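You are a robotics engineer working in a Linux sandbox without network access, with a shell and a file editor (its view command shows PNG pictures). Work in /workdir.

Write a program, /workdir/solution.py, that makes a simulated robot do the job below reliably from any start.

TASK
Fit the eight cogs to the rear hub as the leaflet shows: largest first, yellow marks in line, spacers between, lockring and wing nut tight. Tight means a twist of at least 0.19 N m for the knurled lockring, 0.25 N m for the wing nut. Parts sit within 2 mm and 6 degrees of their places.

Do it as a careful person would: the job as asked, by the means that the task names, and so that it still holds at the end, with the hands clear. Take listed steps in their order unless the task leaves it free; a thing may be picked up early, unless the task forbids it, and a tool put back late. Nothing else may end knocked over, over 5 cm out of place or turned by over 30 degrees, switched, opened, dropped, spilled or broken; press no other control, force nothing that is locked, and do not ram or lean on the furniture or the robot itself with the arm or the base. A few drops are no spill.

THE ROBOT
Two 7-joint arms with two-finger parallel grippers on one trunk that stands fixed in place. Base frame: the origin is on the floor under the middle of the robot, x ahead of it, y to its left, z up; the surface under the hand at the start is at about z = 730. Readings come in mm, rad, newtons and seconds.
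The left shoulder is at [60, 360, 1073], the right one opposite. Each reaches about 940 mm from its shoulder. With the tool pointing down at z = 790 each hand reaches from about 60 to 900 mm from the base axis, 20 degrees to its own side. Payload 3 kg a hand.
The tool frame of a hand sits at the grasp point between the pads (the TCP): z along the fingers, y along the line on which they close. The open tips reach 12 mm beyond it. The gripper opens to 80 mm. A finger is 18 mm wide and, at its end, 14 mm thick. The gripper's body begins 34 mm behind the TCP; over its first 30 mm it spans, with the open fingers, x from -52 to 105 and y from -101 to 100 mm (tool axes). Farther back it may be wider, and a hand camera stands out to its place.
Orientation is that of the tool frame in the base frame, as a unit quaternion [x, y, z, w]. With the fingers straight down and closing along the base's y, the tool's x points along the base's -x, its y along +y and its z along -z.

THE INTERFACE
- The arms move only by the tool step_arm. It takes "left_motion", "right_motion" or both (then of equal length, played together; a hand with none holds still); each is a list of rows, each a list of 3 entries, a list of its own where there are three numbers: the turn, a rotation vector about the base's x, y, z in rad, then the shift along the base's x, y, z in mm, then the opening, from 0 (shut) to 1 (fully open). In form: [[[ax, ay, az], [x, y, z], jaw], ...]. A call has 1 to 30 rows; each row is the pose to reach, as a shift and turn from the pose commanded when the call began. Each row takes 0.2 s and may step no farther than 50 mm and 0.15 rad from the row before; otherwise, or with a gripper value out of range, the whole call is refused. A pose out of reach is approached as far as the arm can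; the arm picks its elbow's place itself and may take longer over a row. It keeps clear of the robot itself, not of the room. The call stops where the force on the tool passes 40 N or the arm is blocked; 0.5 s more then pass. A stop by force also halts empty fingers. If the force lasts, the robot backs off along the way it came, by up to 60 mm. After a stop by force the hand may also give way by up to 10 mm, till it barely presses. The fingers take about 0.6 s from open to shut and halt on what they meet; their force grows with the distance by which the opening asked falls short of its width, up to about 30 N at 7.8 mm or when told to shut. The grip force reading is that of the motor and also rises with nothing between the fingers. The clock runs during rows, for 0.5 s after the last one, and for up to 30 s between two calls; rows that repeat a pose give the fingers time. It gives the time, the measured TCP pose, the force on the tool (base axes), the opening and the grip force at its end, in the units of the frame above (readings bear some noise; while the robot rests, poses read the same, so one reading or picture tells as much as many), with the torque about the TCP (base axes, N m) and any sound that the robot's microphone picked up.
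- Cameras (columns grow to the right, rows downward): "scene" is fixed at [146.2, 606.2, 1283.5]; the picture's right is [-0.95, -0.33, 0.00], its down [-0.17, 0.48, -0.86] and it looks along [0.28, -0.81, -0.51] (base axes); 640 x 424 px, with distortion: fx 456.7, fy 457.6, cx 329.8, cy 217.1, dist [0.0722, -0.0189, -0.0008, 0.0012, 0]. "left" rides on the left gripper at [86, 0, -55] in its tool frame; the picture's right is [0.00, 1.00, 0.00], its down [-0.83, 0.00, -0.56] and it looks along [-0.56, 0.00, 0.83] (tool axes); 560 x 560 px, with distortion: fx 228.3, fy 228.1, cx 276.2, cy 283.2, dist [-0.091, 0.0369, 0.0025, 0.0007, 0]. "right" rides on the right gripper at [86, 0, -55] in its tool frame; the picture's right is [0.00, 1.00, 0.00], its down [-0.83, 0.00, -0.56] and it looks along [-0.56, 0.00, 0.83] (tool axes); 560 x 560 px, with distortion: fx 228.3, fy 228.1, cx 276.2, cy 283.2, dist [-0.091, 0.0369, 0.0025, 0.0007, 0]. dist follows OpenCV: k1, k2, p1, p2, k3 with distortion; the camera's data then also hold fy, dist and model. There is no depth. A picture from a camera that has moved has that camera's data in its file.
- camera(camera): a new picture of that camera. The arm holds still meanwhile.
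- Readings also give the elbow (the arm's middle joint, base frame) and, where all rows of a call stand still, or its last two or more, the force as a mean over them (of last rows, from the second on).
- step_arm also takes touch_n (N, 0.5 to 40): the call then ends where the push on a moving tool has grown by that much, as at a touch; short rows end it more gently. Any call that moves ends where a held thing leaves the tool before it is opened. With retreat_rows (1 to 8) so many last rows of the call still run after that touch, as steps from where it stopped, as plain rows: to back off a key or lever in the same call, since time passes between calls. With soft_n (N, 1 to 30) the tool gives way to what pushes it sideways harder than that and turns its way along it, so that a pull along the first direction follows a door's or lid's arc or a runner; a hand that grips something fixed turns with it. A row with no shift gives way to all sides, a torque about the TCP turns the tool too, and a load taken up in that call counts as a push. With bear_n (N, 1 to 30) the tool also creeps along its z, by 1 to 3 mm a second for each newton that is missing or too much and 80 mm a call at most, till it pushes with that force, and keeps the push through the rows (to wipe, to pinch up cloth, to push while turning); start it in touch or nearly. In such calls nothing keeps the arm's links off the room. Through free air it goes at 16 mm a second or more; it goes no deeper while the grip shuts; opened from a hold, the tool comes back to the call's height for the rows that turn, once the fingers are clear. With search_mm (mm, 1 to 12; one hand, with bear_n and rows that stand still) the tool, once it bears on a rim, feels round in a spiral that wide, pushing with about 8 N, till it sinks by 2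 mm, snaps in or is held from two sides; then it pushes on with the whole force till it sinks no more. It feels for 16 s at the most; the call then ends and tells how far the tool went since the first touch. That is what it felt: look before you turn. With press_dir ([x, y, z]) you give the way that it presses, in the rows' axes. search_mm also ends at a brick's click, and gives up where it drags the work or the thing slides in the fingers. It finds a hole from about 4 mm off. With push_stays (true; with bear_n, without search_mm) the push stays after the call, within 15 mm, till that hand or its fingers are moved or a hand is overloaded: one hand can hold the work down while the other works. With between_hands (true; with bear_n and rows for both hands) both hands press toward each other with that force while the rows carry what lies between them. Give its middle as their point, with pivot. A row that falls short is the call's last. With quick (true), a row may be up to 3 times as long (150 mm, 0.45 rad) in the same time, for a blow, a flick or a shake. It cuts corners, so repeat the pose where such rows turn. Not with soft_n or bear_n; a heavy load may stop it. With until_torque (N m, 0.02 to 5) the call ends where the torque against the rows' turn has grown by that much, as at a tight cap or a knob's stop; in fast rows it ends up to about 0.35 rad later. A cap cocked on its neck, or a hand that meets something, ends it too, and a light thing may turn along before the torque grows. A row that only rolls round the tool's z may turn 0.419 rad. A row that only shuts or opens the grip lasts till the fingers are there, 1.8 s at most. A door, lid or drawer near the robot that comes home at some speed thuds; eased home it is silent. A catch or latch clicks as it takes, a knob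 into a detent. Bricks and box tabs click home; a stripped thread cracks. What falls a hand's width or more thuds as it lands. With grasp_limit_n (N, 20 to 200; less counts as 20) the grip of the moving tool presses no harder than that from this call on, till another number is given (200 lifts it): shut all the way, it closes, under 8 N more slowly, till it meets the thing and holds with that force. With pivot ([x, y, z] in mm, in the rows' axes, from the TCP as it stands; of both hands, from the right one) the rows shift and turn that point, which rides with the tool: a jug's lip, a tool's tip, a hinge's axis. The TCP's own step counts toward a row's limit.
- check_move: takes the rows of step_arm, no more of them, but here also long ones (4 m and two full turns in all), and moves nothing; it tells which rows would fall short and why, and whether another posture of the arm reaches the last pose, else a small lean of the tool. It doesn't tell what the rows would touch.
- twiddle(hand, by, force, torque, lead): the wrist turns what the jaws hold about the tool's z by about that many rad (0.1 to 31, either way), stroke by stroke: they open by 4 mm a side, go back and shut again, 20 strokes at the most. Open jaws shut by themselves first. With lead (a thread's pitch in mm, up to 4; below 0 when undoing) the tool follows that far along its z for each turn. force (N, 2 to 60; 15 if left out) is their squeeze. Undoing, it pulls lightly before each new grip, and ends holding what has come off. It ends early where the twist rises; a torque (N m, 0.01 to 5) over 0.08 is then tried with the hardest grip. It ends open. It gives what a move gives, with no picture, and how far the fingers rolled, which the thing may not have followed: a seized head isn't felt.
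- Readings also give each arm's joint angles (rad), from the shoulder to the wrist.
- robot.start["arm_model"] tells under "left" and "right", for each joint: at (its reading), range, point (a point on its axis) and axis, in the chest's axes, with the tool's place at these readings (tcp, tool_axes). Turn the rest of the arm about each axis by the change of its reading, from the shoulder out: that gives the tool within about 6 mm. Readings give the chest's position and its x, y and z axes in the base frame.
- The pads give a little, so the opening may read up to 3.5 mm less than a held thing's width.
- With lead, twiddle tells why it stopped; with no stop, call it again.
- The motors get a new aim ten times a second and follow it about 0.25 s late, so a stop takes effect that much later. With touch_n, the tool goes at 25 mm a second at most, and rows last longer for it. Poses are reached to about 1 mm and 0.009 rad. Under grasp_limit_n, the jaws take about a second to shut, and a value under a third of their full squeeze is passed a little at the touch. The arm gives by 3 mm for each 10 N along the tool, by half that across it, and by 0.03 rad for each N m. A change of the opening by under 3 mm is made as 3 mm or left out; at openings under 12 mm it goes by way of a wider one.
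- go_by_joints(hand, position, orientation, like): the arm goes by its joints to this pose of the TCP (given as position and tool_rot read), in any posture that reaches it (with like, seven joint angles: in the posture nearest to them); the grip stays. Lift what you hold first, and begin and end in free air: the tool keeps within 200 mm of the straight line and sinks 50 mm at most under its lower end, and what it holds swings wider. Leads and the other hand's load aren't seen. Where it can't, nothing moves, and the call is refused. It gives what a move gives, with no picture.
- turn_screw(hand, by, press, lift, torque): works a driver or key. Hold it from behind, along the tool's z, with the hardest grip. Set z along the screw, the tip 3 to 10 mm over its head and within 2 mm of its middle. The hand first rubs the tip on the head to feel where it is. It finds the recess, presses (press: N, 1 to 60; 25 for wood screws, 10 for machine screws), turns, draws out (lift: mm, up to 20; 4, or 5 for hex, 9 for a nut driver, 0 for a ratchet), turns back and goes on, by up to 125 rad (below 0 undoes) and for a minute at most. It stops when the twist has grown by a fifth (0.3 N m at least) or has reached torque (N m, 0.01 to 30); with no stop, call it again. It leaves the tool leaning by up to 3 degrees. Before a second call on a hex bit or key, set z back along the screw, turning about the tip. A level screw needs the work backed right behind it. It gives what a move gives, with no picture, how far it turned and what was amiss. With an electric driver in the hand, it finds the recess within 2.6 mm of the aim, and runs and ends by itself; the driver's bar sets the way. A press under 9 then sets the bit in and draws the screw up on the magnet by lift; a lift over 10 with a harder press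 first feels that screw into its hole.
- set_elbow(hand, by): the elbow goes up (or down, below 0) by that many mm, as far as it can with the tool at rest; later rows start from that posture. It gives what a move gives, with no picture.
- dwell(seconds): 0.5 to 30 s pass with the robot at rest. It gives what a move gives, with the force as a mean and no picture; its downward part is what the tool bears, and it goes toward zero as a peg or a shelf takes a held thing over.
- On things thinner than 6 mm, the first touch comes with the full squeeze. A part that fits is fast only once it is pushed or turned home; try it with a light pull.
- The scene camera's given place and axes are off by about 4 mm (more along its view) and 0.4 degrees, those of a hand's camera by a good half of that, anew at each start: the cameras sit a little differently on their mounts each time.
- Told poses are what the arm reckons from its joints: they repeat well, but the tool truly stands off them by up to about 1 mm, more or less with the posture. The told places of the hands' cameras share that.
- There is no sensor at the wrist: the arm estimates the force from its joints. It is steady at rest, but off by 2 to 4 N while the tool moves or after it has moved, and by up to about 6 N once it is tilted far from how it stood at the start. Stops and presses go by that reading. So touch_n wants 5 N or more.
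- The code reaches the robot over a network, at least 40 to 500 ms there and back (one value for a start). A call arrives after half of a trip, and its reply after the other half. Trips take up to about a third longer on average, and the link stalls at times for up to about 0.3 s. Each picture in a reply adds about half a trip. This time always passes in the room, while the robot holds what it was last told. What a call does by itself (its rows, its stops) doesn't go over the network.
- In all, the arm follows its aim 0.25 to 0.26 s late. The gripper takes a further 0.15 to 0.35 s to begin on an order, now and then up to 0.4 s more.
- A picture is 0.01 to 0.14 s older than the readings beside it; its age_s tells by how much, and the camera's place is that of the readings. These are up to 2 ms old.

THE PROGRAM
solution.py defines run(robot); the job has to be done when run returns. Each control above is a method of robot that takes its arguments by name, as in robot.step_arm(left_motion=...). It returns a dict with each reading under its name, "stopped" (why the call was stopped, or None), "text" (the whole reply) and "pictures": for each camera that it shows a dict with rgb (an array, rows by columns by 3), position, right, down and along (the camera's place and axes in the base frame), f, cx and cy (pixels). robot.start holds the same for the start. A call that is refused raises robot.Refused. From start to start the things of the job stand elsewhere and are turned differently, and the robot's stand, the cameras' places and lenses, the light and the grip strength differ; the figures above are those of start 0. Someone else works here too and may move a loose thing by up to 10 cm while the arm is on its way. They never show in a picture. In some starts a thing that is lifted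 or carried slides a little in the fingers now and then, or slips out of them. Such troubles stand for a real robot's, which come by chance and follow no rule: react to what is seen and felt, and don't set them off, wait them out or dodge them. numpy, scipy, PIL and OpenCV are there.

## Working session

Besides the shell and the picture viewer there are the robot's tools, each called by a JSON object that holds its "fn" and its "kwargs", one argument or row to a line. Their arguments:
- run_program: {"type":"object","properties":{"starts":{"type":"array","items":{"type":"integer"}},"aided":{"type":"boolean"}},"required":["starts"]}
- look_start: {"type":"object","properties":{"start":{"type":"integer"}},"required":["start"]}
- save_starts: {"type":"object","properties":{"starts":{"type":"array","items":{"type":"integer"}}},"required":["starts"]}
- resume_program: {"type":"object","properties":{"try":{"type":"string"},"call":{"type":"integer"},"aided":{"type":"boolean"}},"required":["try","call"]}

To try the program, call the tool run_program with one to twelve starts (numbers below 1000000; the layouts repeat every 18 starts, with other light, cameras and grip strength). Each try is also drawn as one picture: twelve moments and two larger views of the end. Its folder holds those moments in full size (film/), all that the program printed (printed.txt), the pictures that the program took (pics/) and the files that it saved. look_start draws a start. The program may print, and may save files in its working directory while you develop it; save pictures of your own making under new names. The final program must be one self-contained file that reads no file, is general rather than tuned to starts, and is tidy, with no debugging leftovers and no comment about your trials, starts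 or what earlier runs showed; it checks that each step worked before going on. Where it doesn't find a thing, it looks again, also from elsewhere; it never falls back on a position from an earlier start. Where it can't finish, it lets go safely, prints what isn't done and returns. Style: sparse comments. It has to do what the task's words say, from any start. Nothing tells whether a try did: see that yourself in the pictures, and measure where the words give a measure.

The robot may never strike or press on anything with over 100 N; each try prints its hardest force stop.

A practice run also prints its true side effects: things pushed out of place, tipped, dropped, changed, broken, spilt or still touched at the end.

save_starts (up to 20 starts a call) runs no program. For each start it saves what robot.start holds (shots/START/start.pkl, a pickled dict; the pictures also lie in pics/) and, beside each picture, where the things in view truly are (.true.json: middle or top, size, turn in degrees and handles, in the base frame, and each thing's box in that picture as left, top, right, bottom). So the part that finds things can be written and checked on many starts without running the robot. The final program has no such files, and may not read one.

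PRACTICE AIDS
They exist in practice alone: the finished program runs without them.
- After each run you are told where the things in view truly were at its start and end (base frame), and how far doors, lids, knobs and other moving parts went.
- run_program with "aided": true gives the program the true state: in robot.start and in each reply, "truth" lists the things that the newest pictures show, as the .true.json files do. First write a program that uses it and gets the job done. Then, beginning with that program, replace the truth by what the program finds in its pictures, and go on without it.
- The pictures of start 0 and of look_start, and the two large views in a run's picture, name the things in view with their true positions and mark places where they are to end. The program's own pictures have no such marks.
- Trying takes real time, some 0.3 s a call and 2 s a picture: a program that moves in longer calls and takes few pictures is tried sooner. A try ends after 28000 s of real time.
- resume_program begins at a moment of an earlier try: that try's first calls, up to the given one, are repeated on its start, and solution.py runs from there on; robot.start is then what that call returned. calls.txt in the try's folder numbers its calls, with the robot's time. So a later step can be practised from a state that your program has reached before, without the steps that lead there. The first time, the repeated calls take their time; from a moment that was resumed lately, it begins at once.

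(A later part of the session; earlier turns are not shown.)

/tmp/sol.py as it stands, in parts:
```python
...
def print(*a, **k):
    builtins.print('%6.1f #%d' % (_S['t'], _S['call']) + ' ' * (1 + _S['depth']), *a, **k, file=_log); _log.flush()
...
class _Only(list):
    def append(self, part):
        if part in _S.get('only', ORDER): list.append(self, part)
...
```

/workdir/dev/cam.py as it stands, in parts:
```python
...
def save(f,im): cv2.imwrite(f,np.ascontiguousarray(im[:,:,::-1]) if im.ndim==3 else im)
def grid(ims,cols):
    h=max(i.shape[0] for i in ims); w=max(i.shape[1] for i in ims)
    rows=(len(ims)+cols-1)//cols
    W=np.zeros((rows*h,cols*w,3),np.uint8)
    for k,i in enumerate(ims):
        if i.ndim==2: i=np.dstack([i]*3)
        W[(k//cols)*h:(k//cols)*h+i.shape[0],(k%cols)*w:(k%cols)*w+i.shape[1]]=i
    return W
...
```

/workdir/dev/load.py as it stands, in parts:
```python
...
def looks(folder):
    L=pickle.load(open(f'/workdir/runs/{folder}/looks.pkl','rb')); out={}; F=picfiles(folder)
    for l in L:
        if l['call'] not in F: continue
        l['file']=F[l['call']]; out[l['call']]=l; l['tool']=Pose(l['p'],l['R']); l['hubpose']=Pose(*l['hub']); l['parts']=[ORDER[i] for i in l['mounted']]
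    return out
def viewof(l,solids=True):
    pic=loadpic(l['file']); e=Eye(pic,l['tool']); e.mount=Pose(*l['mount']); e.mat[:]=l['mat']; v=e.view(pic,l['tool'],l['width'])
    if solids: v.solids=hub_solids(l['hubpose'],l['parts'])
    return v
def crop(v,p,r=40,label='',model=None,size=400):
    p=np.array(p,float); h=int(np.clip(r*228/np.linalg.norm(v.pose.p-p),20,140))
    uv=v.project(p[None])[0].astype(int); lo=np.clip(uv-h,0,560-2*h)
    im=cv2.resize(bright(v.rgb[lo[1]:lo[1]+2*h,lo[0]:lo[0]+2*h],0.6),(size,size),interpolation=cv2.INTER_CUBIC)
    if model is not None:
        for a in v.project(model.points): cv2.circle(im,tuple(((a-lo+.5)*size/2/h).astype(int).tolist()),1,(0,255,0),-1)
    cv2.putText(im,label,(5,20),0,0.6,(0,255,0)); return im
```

```bash
cd /workdir; dev/lg 046_start13 128 185 190 | head -90; cat dev/load.py
```

```text
 249.9 #128 . r 4 562.9 -68.7 930.8 y-0.2 t33.8 w 79.9 g 0.0 F [5.0, 0.1, -1.4] Tz 0.03 q7 0.5 
 249.9 #129 > take_stock [v,v] [[373,673],[-259,40]] [12-tooth cog]
 249.9 #129 < take_stock None 12g:0.66(532 -112 753)
 249.9 #129 < search None
 262.8 #130 . r 5 524.9 -129.9 949.6 y-36.1 t39.0 w 27.4 g 0.0 F [5.5, 2.5, -2.7] Tz 0.24 q7 0.8 
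 264.8 #131 . r 6 525.1 -129.2 805.4 y-35.7 t39.0 w 27.4 g 0.0 F [5.4, 1.0, -2.0] Tz 0.15 q7 0.8 
 264.8 #132 pin 12-tooth cog 0.77 P(531.5 -110.8 753.5 y-14.9 l21.2) true [([533.0, -112.0, 750.0], -163.0, 158)]
 264.8 #132 < approach Grip(right 525.4 -128.6 767.0 y-36.4 t40.3 ((20, 11.8), 0, -1))
 264.8 #132 > fish_out 12-tooth cog Grip(right 525.4 -128.6 767.0 y-36.4 t40.3 ((20, 11.8), 0, -1))
 267.8 #133 . r 8 526.9 -129.7 769.6 y-36.4 t40.3 w 27.4 g 0.0 F [5.8, 0.3, -0.8] Tz 0.24 q7 0.8 {touch_n: 8} 
 270.2 #134 . r 8 524.3 -127.5 764.5 y-36.5 t40.3 w 27.4 g 0.2 F [7.1, -0.5, -0.5] Tz 0.13 q7 0.8 {touch_n: 8} 
 273.0 #135 . r 3 525.8 -127.8 766.6 y-36.9 t40.0 w 8.3 g 23.2 F [8.0, 0.8, 4.8] Tz -0.08 q7 0.8 {grasp_limit_n: 20} 
 274.4 #136 . r 3 525.8 -127.8 766.6 y-36.9 t40.0 w 8.3 g 22.4 F [8.1, 0.7, 4.8] Tz -0.08 q7 0.8 {grasp_limit_n: 200} 
 276.3 #137 . r 5 527.8 -131.1 784.9 y-36.9 t40.1 w 8.3 g 22.5 F [4.3, 2.0, -2.2] Tz 0.16 q7 0.8 
 276.3 #137 > lay_down right 12-tooth cog range(0, 360, 45) [20,11.80] 0 -1
 278.6 #138 . l 7 479.2 425.9 979.7 y90.3 t34.0 w 79.9 g 0.0 F [0.8, -2.5, 1.9] Tz -0.24 q7 0.8 
 280.8 #139 . r 6 527.2 -131.2 930.3 y-36.9 t40.1 w 8.3 g 22.8 F [4.9, 0.8, -2.7] Tz -0.1 q7 0.8 
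 284.0 #140 . r 12 431.4 136.0 949.5 y-45.0 t20.1 w 8.3 g 22.5 F [3.2, 0.3, -2.4] Tz 0.06 q7 1.5 
 286.4 #141 . r 8 431.8 136.2 799.5 y-44.9 t20.1 w 8.3 g 22.7 F [2.9, 2.3, -1.4] Tz 0.27 q7 1.5 
 288.0 #142 . r 4 432.3 136.0 788.5 y-44.9 t20.2 w 8.3 g 22.6 F [2.0, 0.7, -0.8] Tz 0.1 q7 1.4 {touch_n: 8} 
 289.6 #143 . r 3 432.6 135.5 788.2 y-44.9 t20.1 w 27.4 g 0.0 F [1.7, 0.5, -1.2] Tz 0.13 q7 1.4 
 292.0 #144 . r 4 431.8 135.1 935.1 y-44.9 t20.1 w 27.4 g 0.1 F [2.7, 0.3, -0.5] Tz 0.07 q7 1.5 
 292.0 #144 < lay_down None
 292.0 #144 < fish_out None
 292.0 #144 > search [12-tooth cog]
 293.8 #145 . r 1 431.9 135.1 949.4 y-44.9 t20.1 w 27.4 g 0.0 F [2.2, 0.4, -2.2] Tz -0.12 q7 1.5 
 296.6 #146 . r 10 478.8 -194.0 980.1 y-44.9 t20.1 w 27.4 g 0.0 F [2.6, 1.3, -1.1] Tz -0.09 q7 0.8 
 299.8 #147 . l 12 471.6 94.7 950.2 y-0.1 t33.8 w 79.9 g 0.0 F [2.2, -1.2, -0.2] Tz -0.03 q7 0.4 
 301.4 #148 . l 4 471.8 96.1 869.4 y0.2 t34.0 w 79.9 g 0.1 F [2.8, -1.0, -1.0] Tz -0.06 q7 0.4 
 303.1 #150 . l 2 471.6 96.5 930.5 y0.2 t33.9 w 79.9 g 0.0 F [2.4, -1.4, -0.1] Tz -0.15 q7 0.4 
 305.2 #151 . l 2 472.0 174.7 950.1 y-0.1 t34.3 w 79.9 g 0.0 F [1.9, -0.1, -1.4] Tz 0.05 q7 0.3 
 307.6 #152 . l 4 472.1 177.3 869.6 y-0.1 t34.1 w 79.9 g 0.1 F [2.6, -2.9, -0.4] Tz -0.11 q7 0.3 
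 307.6 #153 > take_stock [v,v] [[281,581],[-14,285]] [12-tooth cog]
 307.6 #153 < take_stock None 
 314.7 #154 . l 2 471.5 177.5 929.8 y-0.1 t33.8 w 79.9 g 0.1 F [3.3, -1.1, -1.0] Tz -0.03 q7 0.3 
 315.9 #155 . l 2 396.8 179.6 949.9 y-0.1 t33.7 w 79.9 g 0.1 F [3.2, -1.0, -0.1] Tz -0.01 q7 0.3 
 317.5 #156 . l 4 397.2 179.9 870.5 y-0.0 t34.2 w 79.9 g 0.1 F [2.3, -0.3, -0.7] Tz 0.03 q7 0.3 
 319.2 #158 . l 2 396.7 180.3 930.9 y-0.0 t34.0 w 79.9 g 0.1 F [2.3, -1.0, -2.0] Tz -0.16 q7 0.3 
 320.4 #159 . l 2 397.5 259.8 949.8 y0.5 t34.1 w 79.9 g 0.1 F [2.8, -1.4, 0.4] Tz -0.14 q7 0.2 
 322.1 #160 . l 4 397.2 259.8 869.3 y-0.2 t34.4 w 79.9 g 0.0 F [0.7, -1.7, -1.3] Tz -0.14 q7 0.2 
 322.1 #161 > take_stock [v,v] [[207,507],[70,370]] [12-tooth cog]
 322.1 #161 < take_stock None 
 327.3 #162 . l 2 397.0 260.1 930.3 y-0.1 t34.2 w 79.9 g 0.2 F [1.9, -1.4, -1.1] Tz -0.08 q7 0.1 
 329.2 #163 . l 5 563.4 180.1 949.8 y-0.1 t34.6 w 79.9 g 0.0 F [2.5, -0.4, -0.9] Tz -0.13 q7 0.3 
 330.8 #164 . l 4 562.8 179.8 870.1 y-0.2 t33.7 w 79.9 g 0.1 F [2.0, -1.5, -0.5] Tz 0.01 q7 0.3 
 332.6 #166 . l 2 562.6 179.6 929.9 y-0.1 t33.6 w 79.9 g 0.1 F [1.5, 0.5, 0.1] Tz -0.02 q7 0.3 
 334.5 #167 . l 2 563.5 258.7 949.8 y0.2 t33.8 w 79.9 g 0.1 F [2.1, -1.4, -0.4] Tz -0.21 q7 0.2 
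 336.9 #168 . l 4 562.8 261.3 870.6 y-0.4 t33.8 w 79.9 g 0.1 F [3.5, -0.8, -0.4] Tz -0.17 q7 0.2 
 336.9 #169 > take_stock [v,v] [[373,673],[70,370]] [12-tooth cog]
 336.9 #169 < take_stock None 
 342.6 #170 . r 5 479.4 -299.9 980.9 y-44.9 t20.1 w 27.4 g 0.0 F [3.0, 0.7, -2.0] Tz 0.05 q7 0.6 
 343.8 #171 . l 2 562.2 261.6 929.3 y-0.4 t33.8 w 79.9 g 0.0 F [3.3, -0.6, -0.4] Tz -0.01 q7 0.2 
 346.7 #172 . l 10 397.5 -10.0 930.3 y0.4 t34.4 w 79.9 g 0.1 F [1.9, -1.2, 1.3] Tz -0.05 q7 0.6 
 348.4 #174 . l 2 397.0 71.1 949.9 y-0.1 t33.7 w 79.9 g 0.1 F [2.3, -1.4, -0.5] Tz -0.21 q7 0.5 
 350.1 #175 . l 4 396.5 69.8 869.7 y0.0 t34.1 w 79.9 g 0.1 F [2.5, -2.5, 0.2] Tz 0.02 q7 0.5 
 350.1 #176 > take_stock [v,v] [[207,507],[-119,180]] [12-tooth cog]
 350.1 #176 < take_stock None 
 356.0 #177 . l 2 396.8 69.3 930.6 y-0.0 t34.0 w 79.9 g 0.1 F [2.6, -0.1, -1.4] Tz -0.12 q7 0.5 
 358.2 #178 . l 7 563.0 -9.1 929.6 y0.2 t34.1 w 79.9 g 0.0 F [2.1, -1.6, -0.9] Tz -0.22 q7 0.6 
 359.9 #180 . l 2 562.4 69.6 950.0 y0.0 t34.2 w 79.9 g 0.0 F [1.0, -1.8, -0.8] Tz -0.1 q7 0.5 
 361.5 #181 . l 4 563.9 70.8 870.2 y-0.4 t33.7 w 79.9 g 0.0 F [2.4, 0.1, -0.6] Tz 0.09 q7 0.5 
 361.5 #182 > take_stock [v,v] [[373,673],[-119,180]] [12-tooth cog]
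 361.5 #182 < take_stock None 12g:0.68(454 147 758)
 361.5 #182 < search None
 361.5 #182 > search [12-tooth cog]
 368.8 #183 . l 2 563.2 70.4 930.3 y-0.4 t33.7 w 79.9 g 0.0 F [1.3, -0.9, 0.6] Tz 0.02 q7 0.5 
 370.3 #184 . l 3 472.1 95.5 949.8 y0.1 t34.2 w 79.9 g 0.1 F [1.9, -1.4, -1.0] Tz -0.1 q7 0.4 
 372.7 #185 . l 4 472.3 96.2 870.2 y0.1 t34.1 w 79.9 g 0.1 F [1.8, -1.2, -0.1] Tz -0.06 q7 0.4 
import glob,sys,pickle,json,os
sys.path.insert(0,'/workdir/dev')
for _f in sorted(glob.glob('/workdir/src/[a-y]_*.py')): exec(compile(open(_f).read(),_f,'exec'))
from cam import save,grid,bright
np.set_printoptions(suppress=True,linewidth=200,precision=2)
STARTS=(18,20,21,22,24,26,29,31,34,35)
COGT={21:(-35,215,-80),19:(-140,310,-115),17:(80,215,-60),16:(80,320,-105),15:(-148,200,-90),14:(-35,325,-70),13:(80,120,-125),12:(-35,112,-75)}
SP=[(-80,-125),(70,-125),(-5,-165),(70,-205),(-5,-245),(70,-285),(-5,-325)]
def loadpic(png):
    d=json.load(open(png[:-4]+'.json')); d['rgb']=cv2.imread(png)[:,:,::-1].copy(); return d
def start_eyes(n):
    st=pickle.load(open(f'/workdir/shots/{n%18}/start.pkl','rb'))
    return st,{s:Eye(st['pictures'][s],Pose(st[s+'_position'],Rotation.from_quat(st[s+'_tool_rot']).as_matrix())) for s in('left','right')}
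def dataset(n):
    d=pickle.load(open(f'/workdir/runs/018_start{n}/views.pkl','rb')); st,eyes=start_eyes(n); d['eyes']=eyes; d['q']={}
    for s,e in eyes.items():
        V=[v for v in d['views'] if v['side']==s]
        d['q'][s]=e.calibrate([v['pic'] for v in V[:3]],V[0]['width'])
    d['V']=[eyes[v['side']].view(v['pic'],toolof(v['pic'],v['side']),v['width']) for v in d['views']]
    for s,e in eyes.items(): e.mat[:]=mat_tint([v for v,u in zip(d['V'],d['views']) if u['side']==s][:1],d['H'])
    return d
def overlay(view,placed,up=Z,scale=3,pad=12,box=None,g=0.6):
    uv,n,w=trace(view,placed,up)
    lo=np.clip(uv.min(0)-pad,0,540).astype(int); hi=np.clip(uv.max(0)+pad,20,560).astype(int)
    if box is not None: m=np.clip((lo+hi)//2,box//2,560-box//2); lo,hi=m-box//2,m+box//2
    im=cv2.resize(bright(view.rgb[lo[1]:hi[1],lo[0]:hi[0]],g),None,fx=scale,fy=scale,interpolation=cv2.INTER_CUBIC)
    for a,ww in zip(uv,w): cv2.circle(im,tuple(((a-lo+.5)*scale).astype(int).tolist()),1,(0,255,0) if ww>0.3 else (255,0,255) if ww>0 else (0,0,255),-1)
    return im

_a=np.radians(34.18); MOUNT=Pose([85.7,0,-55.1],np.array([[0,1,0],[-np.cos(_a),0,-np.sin(_a)],[-np.sin(_a),0,np.cos(_a)]]).T)
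def campose(p): return Pose(p['position'],Rotation.from_matrix(np.array([p['right'],p['down'],p['along']],float).T).as_matrix())
def toolof(pic,side): return (campose(pic)@MOUNT.inverse()).moved([0.8,0.4,1.35] if side=='right' else [0,0,-0.2])
def runeyes(folder):
    eyes={}
    for s in('left','right'):
        p=loadpic(f'{folder}/pics/000_{s}.png'); eyes[s]=Eye(p,toolof(p,s)); eyes[s].q=eyes[s].calibrate([p],80); eyes[s].mat[:]=(-0.31,0.03)
    return eyes
def picfiles(folder):
    calls=[int(l.split()[0]) for l in open(f'/workdir/runs/{folder}/calls.txt') if 'camera' in l]
    files=sorted((f for f in glob.glob(f'/workdir/runs/{folder}/pics/*.png') if not os.path.basename(f).startswith('000')),key=lambda f:int(os.path.basename(f).split('_')[0]))
    return dict(zip(calls[::-1],files[::-1]))
def looks(folder):
    L=pickle.load(open(f'/workdir/runs/{folder}/looks.pkl','rb')); out={}; F=picfiles(folder)
    for l in L:
        if l['call'] not in F: continue
        l['file']=F[l['call']]; out[l['call']]=l; l['tool']=Pose(l['p'],l['R']); l['hubpose']=Pose(*l['hub']); l['parts']=[ORDER[i] for i in l['mounted']]
    return out
def viewof(l,solids=True):
    pic=loadpic(l['file']); e=Eye(pic,l['tool']); e.mount=Pose(*l['mount']); e.mat[:]=l['mat']; v=e.view(pic,l['tool'],l['width'])
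    if solids: v.solids=hub_solids(l['hubpose'],l['parts'])
    return v
def crop(v,p,r=40,label='',model=None,size=400):
    p=np.array(p,float); h=int(np.clip(r*228/np.linalg.norm(v.pose.p-p),20,140))
    uv=v.project(p[None])[0].astype(int); lo=np.clip(uv-h,0,560-2*h)
    im=cv2.resize(bright(v.rgb[lo[1]:lo[1]+2*h,lo[0]:lo[0]+2*h],0.6),(size,size),interpolation=cv2.INTER_CUBIC)
    if model is not None:
        for a in v.project(model.points): cv2.circle(im,tuple(((a-lo+.5)*size/2/h).astype(int).tolist()),1,(0,255,0),-1)
    cv2.putText(im,label,(5,20),0,0.6,(0,255,0)); return im
```

```bash
cd /workdir; cat > /tmp/a.py <<'E'
import sys; sys.path.insert(0,'/workdir/dev')
from load import *
ims=[]
for f,calls,p in (('046_start0',(166,170,174,178),(445,100,765)),('046_start13',(149,153,157,161),(454,146,761))):
    L=looks(f)
    for c in calls:
        v=viewof(L[c]); 
        T=[t for t in L[c]['truth'] if 'nineteen' in t['name'] or 'twelve' in t['name']]
        print(f,c,[(t['name'],t['centre'],t['tilt']) for t in T])
        ims.append(crop(v,p,70,f'{f[-3:]} {c}'))
print(save.__code__.co_varnames, grid.__code__.co_varnames)
save(grid(ims,4),'/tmp/o.png')
E
python3 /tmp/a.py; cat dev/cam.py | head -40
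```

```text
046_start0 166 [('nineteen tooth cog', [480.0, -295.0, 978.0], 1), ('twelve tooth cog', [445.0, -53.0, 762.0], 0)]
046_start0 170 [('nineteen tooth cog', [480.0, -295.0, 978.0], 1), ('twelve tooth cog', [445.0, -53.0, 762.0], 0)]
046_start0 174 [('nineteen tooth cog', [480.0, -295.0, 978.0], 1), ('twelve tooth cog', [445.0, -53.0, 762.0], 0)]
046_start0 178 [('nineteen tooth cog', [480.0, -295.0, 978.0], 1), ('twelve tooth cog', [445.0, -53.0, 762.0], 0)]
046_start13 149 [('nineteen tooth cog', [340.0, 245.0, 762.0], 0), ('twelve tooth cog', [454.0, 146.0, 761.0], 126)]
046_start13 153 [('nineteen tooth cog', [340.0, 245.0, 762.0], 0), ('twelve tooth cog', [454.0, 146.0, 761.0], 126)]
046_start13 157 [('nineteen tooth cog', [340.0, 245.0, 762.0], 0), ('twelve tooth cog', [454.0, 146.0, 761.0], 126)]
046_start13 161 [('nineteen tooth cog', [340.0, 245.0, 762.0], 0), ('twelve tooth cog', [454.0, 146.0, 761.0], 126)]
('f', 'im') ('ims', 'cols', 'h', 'w', 'rows', 'W', 'k', 'i')
import numpy as np, cv2, json
class Cam:
    def __init__(s, d, rgb=None):
        s.p=np.array(d['position'],float)
        M=np.array([d['right'],d['down'],d['along']],float).T
        u,_,vt=np.linalg.svd(M); s.R=u@vt
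        s.fx,s.fy,s.cx,s.cy=d['f'],d.get('fy',d['f']),d['cx'],d['cy']
        s.dist=np.array(d.get('dist',[0]*5),float)
        s.rgb=d.get('rgb',rgb)
    @staticmethod
    def load(png):
        return Cam(json.load(open(png[:-4]+'.json')), cv2.imread(png)[:,:,::-1].copy())
    def proj(s,P):
        q=(np.asarray(P,float)-s.p)@s.R
        z=np.maximum(q[...,2],1e-3)
        x,y=q[...,0]/z,q[...,1]/z
        k1,k2,p1,p2,k3=s.dist
        r2=x*x+y*y; g=1+r2*(k1+r2*(k2+r2*k3))
        return np.stack([s.fx*(x*g+2*p1*x*y+p2*(r2+2*x*x))+s.cx, s.fy*(y*g+p1*(r2+2*y*y)+2*p2*x*y)+s.cy],-1)
    def ray(s,uv):
        uv=np.asarray(uv,float)
        xd,yd=(uv[...,0]-s.cx)/s.fx,(uv[...,1]-s.cy)/s.fy
        k1,k2,p1,p2,k3=s.dist
        x,y=xd.copy(),yd.copy()
        for _ in range(30):
            r2=x*x+y*y; g=1+r2*(k1+r2*(k2+r2*k3))
            x,y=x+0.7*((xd-2*p1*x*y-p2*(r2+2*x*x))/g-x),y+0.7*((yd-p1*(r2+2*y*y)-2*p2*x*y)/g-y)
        d=np.stack([x,y,np.ones_like(x)],-1)@s.R.T
        return d/np.linalg.norm(d,axis=-1,keepdims=True)
    def at(s,uv,z):
        d=s.ray(uv); return s.p+d*((z-s.p[2])/d[...,2])[...,None]
    def plane(s,o,ex,ey,w,h,res):
        a=(np.arange(int(w/res))+.5)*res-w/2; b=(np.arange(int(h/res))+.5)*res-h/2
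        P=np.array(o,float)+a[None,:,None]*np.array(ex,float)+b[:,None,None]*np.array(ey,float)
        uv=s.proj(P).astype(np.float32)
        return cv2.remap(s.rgb,uv[...,0],uv[...,1],cv2.INTER_CUBIC)
    def top(s,c,w,h,res):
        # picture right = +y, down = +x (as the hand camera sees it)
        return s.plane(c,[0,1,0],[1,0,0],w,h,res)
def save(f,im): cv2.imwrite(f,np.ascontiguousarray(im[:,:,::-1]) if im.ndim==3 else im)Traceback (most recent call last):
  File "/tmp/a.py", line 12, in <module>
    save(grid(ims,4),'/tmp/o.png')
    ~~~~^^^^^^^^^^^^^^^^^^^^^^^^^^
  File "/workdir/dev/cam.py", line 40, in save
    def save(f,im): cv2.imwrite(f,np.ascontiguousarray(im[:,:,::-1]) if im.ndim==3 else im)
                                                                        ^^^^^^^
AttributeError: 'str' object has no attribute 'ndim'
```

```bash
cd /workdir; sed -i "s|save(grid(ims,4),'/tmp/o.png')|save('/tmp/o.png',grid(ims,4))|" /tmp/a.py; python3 /tmp/a.py >/dev/null; dev/lg 046_start13 182 250 170 | grep -vE '^\s*[0-9.]+ #[0-9]+ \. '
```

```text
 361.5 #182 > take_stock [v,v] [[373,673],[-119,180]] [12-tooth cog]
 361.5 #182 < take_stock None 12g:0.68(454 147 758)
 361.5 #182 < search None
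 361.5 #182 > search [12-tooth cog]
 377.3 #190 > take_stock [v,v] [[281,581],[-14,285]] [12-tooth cog]
 377.3 #190 < take_stock None 
 391.5 #198 > take_stock [v,v] [[207,507],[70,370]] [12-tooth cog]
 391.5 #198 < take_stock None 
 405.0 #206 > take_stock [v,v] [[373,673],[70,370]] [12-tooth cog]
 405.0 #206 < take_stock None 
 417.5 #212 > take_stock [v,v] [[207,507],[-119,180]] [12-tooth cog]
 417.5 #212 < take_stock None 
 430.0 #218 > take_stock [v,v] [[373,673],[-119,180]] [12-tooth cog]
 430.0 #218 < take_stock None 
 447.4 #227 > take_stock [v,v] [[207,507],[-309,-9]] [12-tooth cog]
 447.4 #227 < take_stock None 
 456.9 #233 > take_stock [v,v] [[373,673],[-309,-9]] [12-tooth cog]
 456.9 #233 < take_stock None 
 470.7 #240 > take_stock [v,v] [[207,507],[-499,-199]] [12-tooth cog]
 470.7 #240 < take_stock None 
 481.6 #248 > take_stock [v,v] [[373,673],[-499,-199]] [12-tooth cog]
 481.6 #248 < take_stock None 
 481.6 #248 < search None
 481.6 #248 LOST
```

View /tmp/o.png

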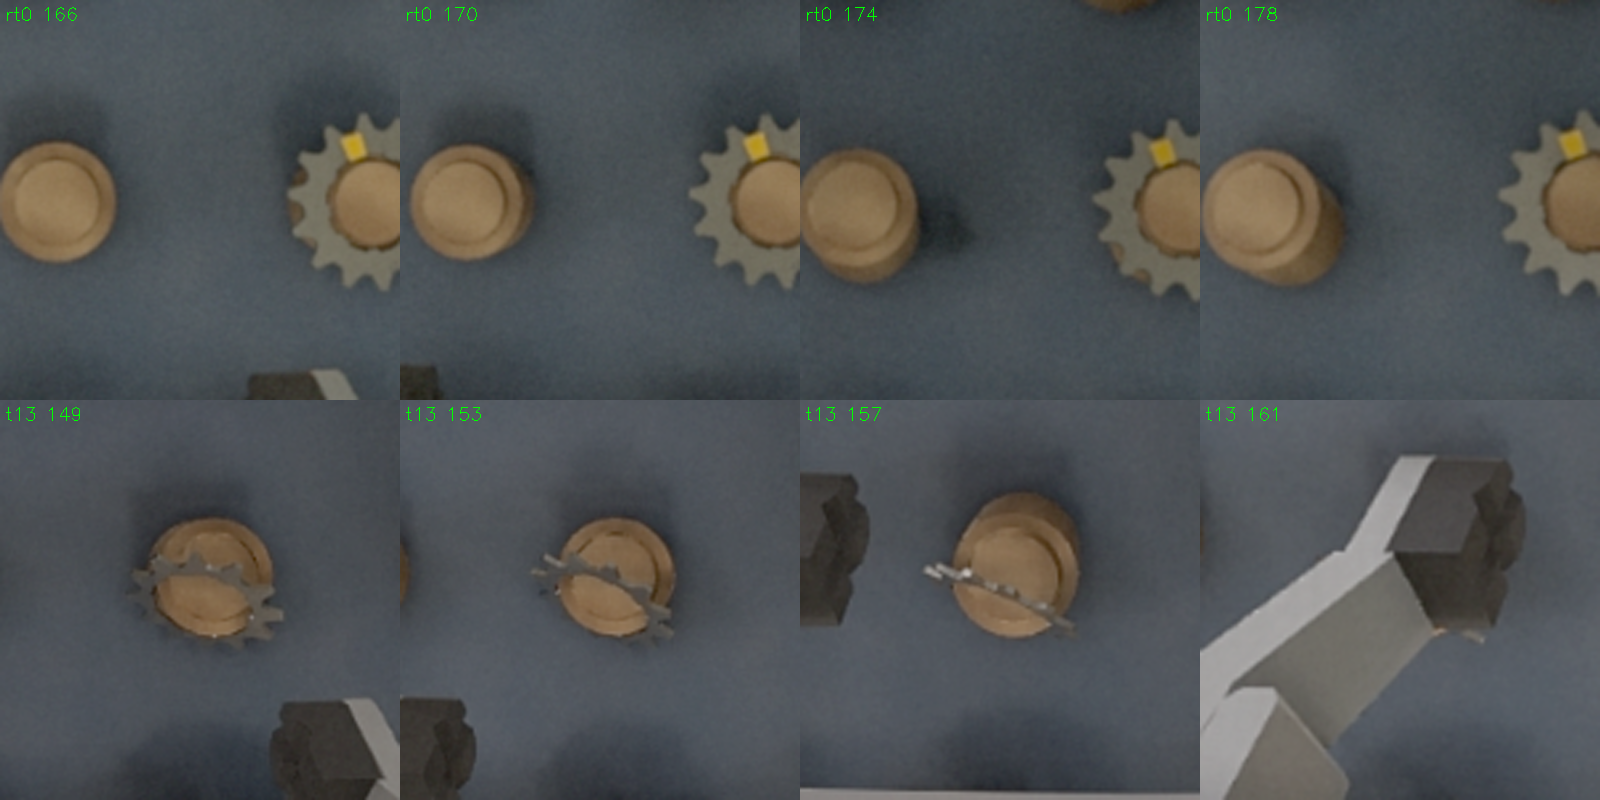

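```bash
cd /workdir; sed -n '/========= spacer 1/,/========= 1[0-9]/p' runs/046_start4/log.txt | sed -E "s/ q [-0-9. ]+ (-?[0-9.]+) / q7 \1 /; s/ cpu [0-9.]+//; s/\{'bear_n.*went since the first touch:/FEEL/; s/'//g; s/ +/ /g" | cut -c1-200 | grep -v "look \|spot_hub" | tail -95
```

```text
 187.1 #115 ========= spacer 1 real 537
 187.1 #115 > mount spacer 1 []
 187.1 #115 > approach spacer 1 []
 188.9 #116 . r step 1 480.0 -190.1 930.6 y-90.2 t34.1 w 56.7 g 0.1 F [3.7, -1.6, -2.7] Tz 0.17 q7 1.0 
 190.0 #117 . r step 2 550.5 -191.4 949.4 y-90.1 t33.8 w 56.7 g 0.0 F [2.2, 1.2, -1.4] Tz -0.01 q7 1.1 
 191.8 #118 . r step 6 550.3 -191.1 808.9 y-89.9 t33.9 w 56.7 g 0.0 F [2.7, -1.7, -2.2] Tz 0.25 q7 0.9 
 191.8 #119 pin spacer 1 0.79 P(549.5 -189.8 756.5 y91.1 l0.0) true [([550.0, -190.0, 756.0], -90.0, 0)]
 191.8 #119 < approach Grip(right 549.5 -191.2 764.0 y-88.9 t34.0 ((34, 7.5), 0, 0))
 191.8 #119 > take spacer 1 Grip(right 549.5 -191.2 764.0 y-88.9 t34.0 ((34, 7.5), 0, 0))
 194.5 #120 . r step 9 549.9 -191.1 763.7 y-88.9 t34.2 w 56.7 g 0.1 F [4.2, 0.6, -1.8] Tz 0.36 q7 0.8 {touch_n: 8} 
 197.0 #121 . r step 3 550.0 -191.1 763.8 y-88.9 t34.2 w 41.2 g 17.3 F [4.3, 0.7, -1.8] Tz 0.37 q7 0.8 {grasp_limit_n: 20} 
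 198.3 #122 . r step 3 550.0 -191.1 763.8 y-89.0 t34.2 w 40.9 g 28.5 F [4.3, 0.9, -1.8] Tz 0.38 q7 0.8 {grasp_limit_n: 200} 
 199.7 #123 . r step 4 549.5 -191.0 780.2 y-89.0 t34.2 w 40.9 g 29.0 F [3.9, 1.7, -2.7] Tz 0.13 q7 0.8 
 199.7 #123 < take P(-3.0 0.0 7.0 y-0.0 l146.0)
 199.7 #123 > thread_on right spacer 1 P(-3.0 0.0 7.0 y-0.0 l146.0) f
 199.7 #123 > line_up right spacer 1 P(-3.0 0.0 7.0 y-0.0 l146.0)
 201.2 #124 . r step 4 549.8 -190.8 932.9 y-89.0 t34.1 w 40.9 g 28.3 F [2.4, 1.5, -1.8] Tz 0.1 q7 1.1 
 202.6 #125 . r step 4 479.7 -136.9 933.8 y-89.7 t33.9 w 40.9 g 29.1 F [5.5, 1.1, 1.2] Tz 0.31 q7 1.1 
 202.6 #126 > in_hand v spacer 1 P(479.7 -135.5 926.3 y90.2 l0.1) P(479.7 -136.9 933.8 y90.3 l146.1)
 202.6 #126 < in_hand P(479.8 -135.5 926.3 y90.2 l0.1) q 0.81 true [([480.0, -135.0, 927.0], -91.0, 0)]
 205.0 #127 . r step 7 479.1 -66.0 933.5 y-90.3 t34.3 w 40.9 g 28.6 F [3.8, -0.1, -0.2] Tz 0.24 q7 1.2 
 205.0 #128 > in_hand v spacer 1 P(479.2 -64.5 926.0 y89.7 l0.3) P(479.1 -66.0 933.5 y89.8 l145.7)
 205.0 #128 < in_hand P(479.1 -64.6 926.0 y89.7 l0.3) q 0.79 true [([479.0, -65.0, 926.0], -91.0, 0)]
 205.0 #128 < line_up P(-3.1 -0.0 7.0 y-0.0 l146.0)
 208.2 #129 . r step 11 480.1 -66.6 882.2 y-89.9 t33.9 w 40.9 g 28.8 F [4.1, -1.0, 2.0] Tz 0.37 q7 1.1 {touch_n: 8} 
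 209.2 #130 . r step 2 479.5 -66.4 881.9 y-89.9 t33.9 w 40.9 g 27.9 F [4.7, -1.6, 3.1] Tz 0.3 q7 1.1 
 213.1 #131 . r step 3 479.7 -65.1 876.2 y-89.4 t33.9 w 40.9 g 28.2 F [2.8, 1.4, 1.1] Tz 0.25 q7 1.1 FEEL [0.4, 1.4, -5.8], stopped in row 3 (right hand): it sank and bears again, or is held from two 
 213.1 #131 > deep_enough right spacer 1 P(-3.1 -0.0 7.0 y-0.0 l146.0)
 213.1 #131 < deep_enough True P(479.7 -63.8 868.7 y90.6 l0.1)
 213.1 #131 < thread_on P(-3.1 -0.0 7.0 y-0.0 l146.0)
 214.0 #132 . r step 1 479.7 -64.9 877.0 y-89.4 t33.9 w 40.9 g 28.0 F [3.3, 1.4, -0.9] Tz 0.16 q7 1.1 
 215.6 #133 . r step 3 479.8 -64.9 877.0 y-89.4 t33.9 w 50.8 g 0.1 F [3.5, 1.4, -0.9] Tz 0.15 q7 1.1 
 216.7 #134 . r step 2 479.3 -65.1 935.2 y-89.5 t34.0 w 50.8 g 0.0 F [4.0, 1.9, -1.5] Tz 0.11 q7 1.2 
 216.7 #134 < mount None
 216.7 #134 > is_on spacer 1
 216.7 #134 > see_on_hub right spacer 1
 217.9 #135 . r step 3 480.4 -190.1 950.3 y-89.8 t34.2 w 80.0 g 0.1 F [3.7, 0.3, -1.3] Tz 0.23 q7 1.1 
 219.3 #136 . r step 4 479.3 -189.5 895.5 y-89.8 t34.1 w 80.0 g 0.0 F [4.3, -0.1, -0.8] Tz 0.42 q7 0.9 
 219.3 #137 CHECK spacer 1 0.63 dz 27.3 [([480.0, -66.0, 867.0], -89.0, 16)]
 219.3 #137 < see_on_hub P(479.5 -64.9 864.6 y-179.5 l9.6)
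 219.3 #137 < is_on True
 219.3 #137 All parts are fitted.
 219.3 #137 ========= 14-tooth cog real 663
```

```bash
cd /workdir; dev/lg 046_start9 118 182 190 | grep -v "take_stock \[" | cut -c1-210 | head -100
```

```text
 231.0 #118 . r 4 478.2 -228.8 980.0 y-89.6 t34.2 w 80.0 g 0.0 F [2.5, -2.0, -0.9] Tz 0.25 q7 1.1 
 232.2 #119 . l 2 478.2 60.6 949.9 y89.6 t34.0 w 79.8 g 0.1 F [-3.0, 2.7, 1.4] Tz 0.27 q7 1.3 
 233.8 #120 . l 4 478.9 61.3 895.7 y90.1 t33.9 w 79.8 g 0.1 F [-3.0, 2.9, 2.6] Tz 0.29 q7 1.1 
 233.8 #121 < spot_hub True P(480.6 -64.7 870.5 y-179.2 l0.0) agree 0.57
 233.8 #121 CHECK 16-tooth cog 0.17 dz 7.7 [([470.0, -12.0, 760.0], 113.0, 143)]
 233.8 #121 < see_on_hub None
 233.8 #121 < is_on False
 233.8 #121 > search [16-tooth cog]
 236.3 #122 . r 5 480.5 -339.7 979.6 y-89.6 t34.2 w 80.0 g 0.0 F [3.1, -1.3, 0.1] Tz 0.39 q7 0.9 
 237.3 #123 . l 1 478.8 61.1 929.9 y90.1 t33.9 w 79.8 g 0.0 F [-2.5, 3.1, 0.3] Tz 0.19 q7 1.2 
 240.9 #124 . l 14 508.8 -49.2 929.8 y-0.1 t34.1 w 79.8 g 0.1 F [-0.9, 2.2, -2.6] Tz 0.13 q7 0.6 
 243.0 #126 . l 4 508.5 30.5 929.6 y0.1 t34.1 w 79.8 g 0.1 F [-1.9, 2.2, -1.5] Tz 0.09 q7 0.5 
 243.0 #127 < take_stock None 16g:0.59(470 -12 760)
 243.0 #127 < search None
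 257.0 #128 . l 1 508.3 30.4 950.1 y0.1 t34.1 w 79.8 g 0.1 F [-1.0, 0.6, -1.1] Tz 0.12 q7 0.5 
 259.4 #129 . l 8 481.0 281.4 980.3 y0.1 t34.1 w 79.8 g 0.0 F [-3.1, 2.1, -1.0] Tz 0.3 q7 0.1 
 262.8 #130 . r 9 469.9 -8.5 948.7 y-102.7 t36.9 w 80.0 g 0.1 F [-0.4, -2.4, -1.4] Tz -0.01 q7 2.1 
 264.8 #131 . r 6 470.7 -8.2 813.3 y-102.3 t36.4 w 80.0 g 0.0 F [0.3, -1.8, -1.8] Tz -0.07 q7 2.1 
 264.8 #132 pin 16-tooth cog 0.65 P(468.9 -14.1 759.3 y-2.8 l36.4) true [([470.0, -12.0, 760.0], 113.0, 143)]
 264.8 #132 < approach Grip(right 468.9 -10.0 764.9 y-102.8 t36.4 ((0, 7.0), 0, 0))
 268.2 #133 . r 10 468.6 -9.8 765.5 y-102.9 t36.4 w 80.0 g 0.1 F [-0.1, -1.8, -0.4] Tz 0.12 q7 2.1 {touch_n: 8} 
 270.4 #134 . r 3 466.2 -7.6 764.9 y-102.7 t35.9 w 66.4 g 18.2 F [-6.6, 2.3, -0.6] Tz -0.05 q7 2.1 {grasp_limit_n: 20} 
 271.8 #135 . r 3 466.2 -7.8 764.9 y-102.8 t36.1 w 66.3 g 22.9 F [-7.1, 0.5, -0.4] Tz 0.04 q7 2.1 {grasp_limit_n: 200} 
 274.6 #136 . r 12 463.9 12.9 799.3 y-103.0 t36.1 w 66.2 g 22.8 F [-1.1, -2.1, -1.4] Tz 0.04 q7 2.1 [right hand out of reach, approached as far as the arm can: row 10 (row 10: the arm would 
 274.6 #136 ! take the arm was held up
 274.6 #136 ! mount the arm was held up
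 274.6 #136 16-tooth cog: the arm was held up
 276.1 #137 . l 3 481.1 281.3 980.3 y-0.0 t34.1 w 79.8 g 0.0 F [-3.2, 1.7, -2.7] Tz 0.11 q7 0.1 
 277.1 #138 . l 1 481.1 281.3 980.3 y0.1 t34.0 w 79.8 g 0.0 F [-3.2, 1.7, -2.8] Tz 0.14 q7 0.1 
 278.7 #139 . r 3 463.9 12.8 799.2 y-103.0 t36.1 w 80.0 g 0.1 F [-1.0, -1.8, -1.3] Tz 0.03 q7 2.1 
 279.7 #140 . r 11 463.9 12.8 799.2 y-103.0 t36.1 w 80.0 g 0.1 F [-1.0, -1.7, -1.3] Tz 0.03 q7 2.1 [right hand out of reach, approached as far as the arm can: row 1 (row 1: the arm would mee
 279.7 #140 > lies_on_top 16-tooth cog
 280.7 #141 . r 3 463.9 12.8 799.2 y-103.0 t36.1 w 80.0 g 0.1 F [-1.1, -1.9, -1.4] Tz 0.04 q7 2.1 [right hand out of reach, approached as far as the arm can: row 1 (row 1: the arm would meet
 280.7 #141 ! lies_on_top the arm was held up
 280.7 #141 16-tooth cog: the arm was held up
 282.1 #142 . l 3 481.1 281.3 980.3 y0.1 t34.1 w 79.8 g 0.0 F [-3.3, 1.6, -2.6] Tz 0.12 q7 0.1 
 283.1 #143 . l 1 481.1 281.3 980.3 y0.1 t34.0 w 79.8 g 0.1 F [-3.3, 1.6, -2.6] Tz 0.12 q7 0.1 
 284.5 #144 . r 3 463.9 12.8 799.2 y-103.0 t36.1 w 80.0 g 0.0 F [-1.0, -1.8, -1.3] Tz 0.03 q7 2.1 
 285.5 #145 . r 11 463.9 12.8 799.2 y-103.0 t36.1 w 80.0 g 0.0 F [-1.1, -1.8, -1.3] Tz 0.03 q7 2.1 [right hand out of reach, approached as far as the arm can: row 1 (row 1: the arm would mee
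 285.5 #145 > lies_on_top 16-tooth cog
 286.5 #146 . r 3 463.9 12.8 799.2 y-103.0 t36.1 w 80.0 g 0.1 F [-0.9, -1.8, -1.1] Tz 0.02 q7 2.1 [right hand out of reach, approached as far as the arm can: row 1 (row 1: the arm would meet
 286.5 #146 ! lies_on_top the arm was held up
 286.5 #146 16-tooth cog: the arm was held up
 287.9 #147 . l 3 481.1 281.3 980.3 y0.1 t34.0 w 79.8 g 0.0 F [-3.3, 1.6, -2.7] Tz 0.13 q7 0.1 
 288.9 #148 . l 1 481.1 281.3 980.3 y0.1 t34.1 w 79.8 g 0.1 F [-3.4, 1.6, -2.7] Tz 0.1 q7 0.1 
 290.4 #149 . r 3 463.9 12.8 799.2 y-103.0 t36.1 w 80.0 g 0.0 F [-1.0, -1.8, -1.3] Tz 0.03 q7 2.1 
 291.4 #150 . r 11 463.9 12.8 799.2 y-103.0 t36.1 w 80.0 g 0.0 F [-1.2, -1.7, -1.3] Tz 0.04 q7 2.1 [right hand out of reach, approached as far as the arm can: row 1 (row 1: the arm would mee
 291.4 #150 > lies_on_top 16-tooth cog
 292.4 #151 . r 3 463.9 12.8 799.2 y-103.0 t36.1 w 80.0 g 0.0 F [-1.0, -1.8, -1.4] Tz 0.03 q7 2.1 [right hand out of reach, approached as far as the arm can: row 1 (row 1: the arm would meet
 292.4 #151 ! lies_on_top the arm was held up
 292.4 #151 16-tooth cog: the arm was held up
 293.8 #152 . l 3 481.1 281.3 980.3 y0.1 t34.1 w 79.8 g 0.0 F [-3.3, 1.7, -2.6] Tz 0.12 q7 0.1 
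 294.8 #153 . l 1 481.1 281.3 980.3 y0.1 t34.1 w 79.8 g 0.0 F [-3.2, 1.7, -2.7] Tz 0.14 q7 0.1 
 296.2 #154 . r 3 463.9 12.8 799.2 y-103.0 t36.1 w 80.0 g 0.1 F [-1.0, -1.8, -1.3] Tz 0.03 q7 2.1 
 297.2 #155 . r 11 463.9 12.8 799.2 y-103.0 t36.1 w 80.0 g 0.0 F [-1.2, -1.8, -1.4] Tz 0.03 q7 2.1 [right hand out of reach, approached as far as the arm can: row 1 (row 1: the arm would mee
 297.2 #155 > lies_on_top 16-tooth cog
 298.2 #156 . r 3 463.9 12.8 799.2 y-103.0 t36.1 w 80.0 g 0.1 F [-1.2, -2.0, -1.4] Tz 0.04 q7 2.1 [right hand out of reach, approached as far as the arm can: row 1 (row 1: the arm would meet
 298.2 #156 ! lies_on_top the arm was held up
 298.2 #156 16-tooth cog: the arm was held up
 299.7 #157 . l 3 481.1 281.3 980.3 y0.1 t34.1 w 79.8 g 0.0 F [-3.2, 1.7, -2.7] Tz 0.12 q7 0.1 
 300.7 #158 . l 1 481.1 281.3 980.3 y0.1 t34.0 w 79.8 g 0.1 F [-3.3, 1.7, -2.6] Tz 0.14 q7 0.1 
 302.1 #159 . r 3 463.9 12.8 799.2 y-103.0 t36.1 w 80.0 g 0.1 F [-1.2, -1.8, -1.5] Tz 0.04 q7 2.1 
 303.1 #160 . r 11 463.9 12.8 799.2 y-103.0 t36.1 w 80.0 g 0.0 F [-1.2, -1.8, -1.3] Tz 0.03 q7 2.1 [right hand out of reach, approached as far as the arm can: row 1 (row 1: the arm would mee
 303.1 #160 > lies_on_top 16-tooth cog
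 304.1 #161 . r 3 463.9 12.8 799.2 y-103.0 t36.1 w 80.0 g 0.1 F [-1.1, -1.8, -1.4] Tz 0.04 q7 2.1 [right hand out of reach, approached as far as the arm can: row 1 (row 1: the arm would meet
 304.1 #161 ! lies_on_top the arm was held up
 304.1 #161 16-tooth cog: the arm was held up
 305.5 #162 . l 3 481.1 281.3 980.3 y0.1 t34.1 w 79.8 g 0.0 F [-3.3, 1.5, -2.6] Tz 0.11 q7 0.1 
 306.5 #163 . l 1 481.1 281.3 980.3 y0.1 t34.1 w 79.8 g 0.0 F [-3.2, 1.7, -2.6] Tz 0.13 q7 0.1 
 307.9 #164 . r 3 463.9 12.8 799.2 y-103.0 t36.1 w 80.0 g 0.1 F [-1.0, -1.9, -1.4] Tz 0.02 q7 2.1 
 308.9 #165 . r 11 463.9 12.8 799.2 y-103.0 t36.1 w 80.0 g 0.1 F [-1.0, -1.8, -1.5] Tz 0.03 q7 2.1 [right hand out of reach, approached as far as the arm can: row 1 (row 1: the arm would mee
 308.9 #165 > lies_on_top 16-tooth cog
 310.0 #166 . r 3 463.9 12.8 799.2 y-103.0 t36.1 w 80.0 g 0.0 F [-1.1, -1.9, -1.4] Tz 0.03 q7 2.1 [right hand out of reach, approached as far as the arm can: row 1 (row 1: the arm would meet
 310.0 #166 ! lies_on_top the arm was held up
 310.0 #166 16-tooth cog: the arm was held up
 311.4 #167 . l 3 481.1 281.3 980.3 y0.1 t34.0 w 79.8 g 0.0 F [-3.2, 1.7, -2.6] Tz 0.14 q7 0.1 
 312.4 #168 . l 1 481.1 281.3 980.3 y0.1 t34.1 w 79.8 g 0.0 F [-3.2, 1.6, -2.7] Tz 0.12 q7 0.1 
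 313.8 #169 . r 3 463.9 12.8 799.2 y-103.0 t36.1 w 80.0 g 0.0 F [-1.1, -1.8, -1.5] Tz 0.03 q7 2.1 
 314.8 #170 . r 11 463.9 12.8 799.2 y-103.0 t36.1 w 80.0 g 0.0 F [-1.1, -1.8, -1.4] Tz 0.03 q7 2.1 [right hand out of reach, approached as far as the arm can: row 1 (row 1: the arm would mee
 314.8 #170 GAVE UP the 16-tooth cog kept failing
 316.2 #171 . l 3 481.1 281.3 980.3 y0.1 t34.1 w 79.8 g 0.0 F [-3.2, 1.6, -2.7] Tz 0.12 q7 0.1 
 317.3 #172 . l 1 481.1 281.3 980.3 y0.1 t34.0 w 79.8 g 0.1 F [-3.3, 1.6, -2.7] Tz 0.13 q7 0.1 
 318.7 #173 . r 3 463.9 12.8 799.2 y-103.0 t36.1 w 80.0 g 0.1 F [-1.1, -2.0, -1.4] Tz 0.03 q7 2.1 
 319.7 #174 . r 11 463.9 12.8 799.2 y-103.0 t36.1 w 80.0 g 0.0 F [-1.1, -1.8, -1.4] Tz 0.03 q7 2.1 [right hand out of reach, approached as far as the arm can: row 1 (row 1: the arm would mee
 319.7 #174 ========= 13-tooth cog real 1039
 320.7 #175 . r 4 463.9 12.8 799.2 y-103.0 t36.1 w 80.0 g 0.0 F [-1.2, -1.8, -1.5] Tz 0.04 q7 2.1 [right hand out of reach, approached as far as the arm can: row 1 (row 1: the arm would meet
 320.7 #175 ! approach the arm was held up
 320.7 #175 ! mount the arm was held up
 320.7 #175 13-tooth cog: the arm was held up
 322.1 #176 . l 3 481.1 281.3 980.3 y0.1 t34.0 w 79.8 g 0.0 F [-3.1, 1.7, -2.8] Tz 0.1 q7 0.1 
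 323.1 #177 . l 1 481.1 281.3 980.3 y-0.0 t34.1 w 79.8 g 0.0 F [-3.1, 1.6, -2.8] Tz 0.13 q7 0.1 
 324.6 #178 . r 3 463.9 12.8 799.2 y-103.0 t36.1 w 80.0 g 0.0 F [-1.0, -1.7, -1.5] Tz 0.03 q7 2.1 
 325.6 #179 . r 11 463.9 12.8 799.2 y-103.0 t36.1 w 80.0 g 0.0 F [-1.0, -1.8, -1.5] Tz 0.03 q7 2.1 [right hand out of reach, approached as far as the arm can: row 1 (row 1: the arm would mee
 326.6 #180 . r 4 463.9 12.8 799.2 y-103.0 t36.1 w 80.0 g 0.0 F [-1.2, -1.7, -1.5] Tz 0.04 q7 2.1 [right hand out of reach, approached as far as the arm can: row 1 (row 1: the arm would meet
 326.6 #180 ! approach the arm was held up
 326.6 #180 ! mount the arm was held up
 326.6 #180 13-tooth cog: the arm was held up
 328.0 #181 . l 3 481.1 281.3 980.3 y0.1 t34.0 w 79.8 g 0.1 F [-3.2, 1.6, -2.9] Tz 0.13 q7 0.1 
 329.1 #182 . l 1 481.1 281.3 980.3 y-0.0 t34.1 w 79.8 g 0.1 F [-3.2, 1.5, -2.8] Tz 0.12 q7 0.1 
```

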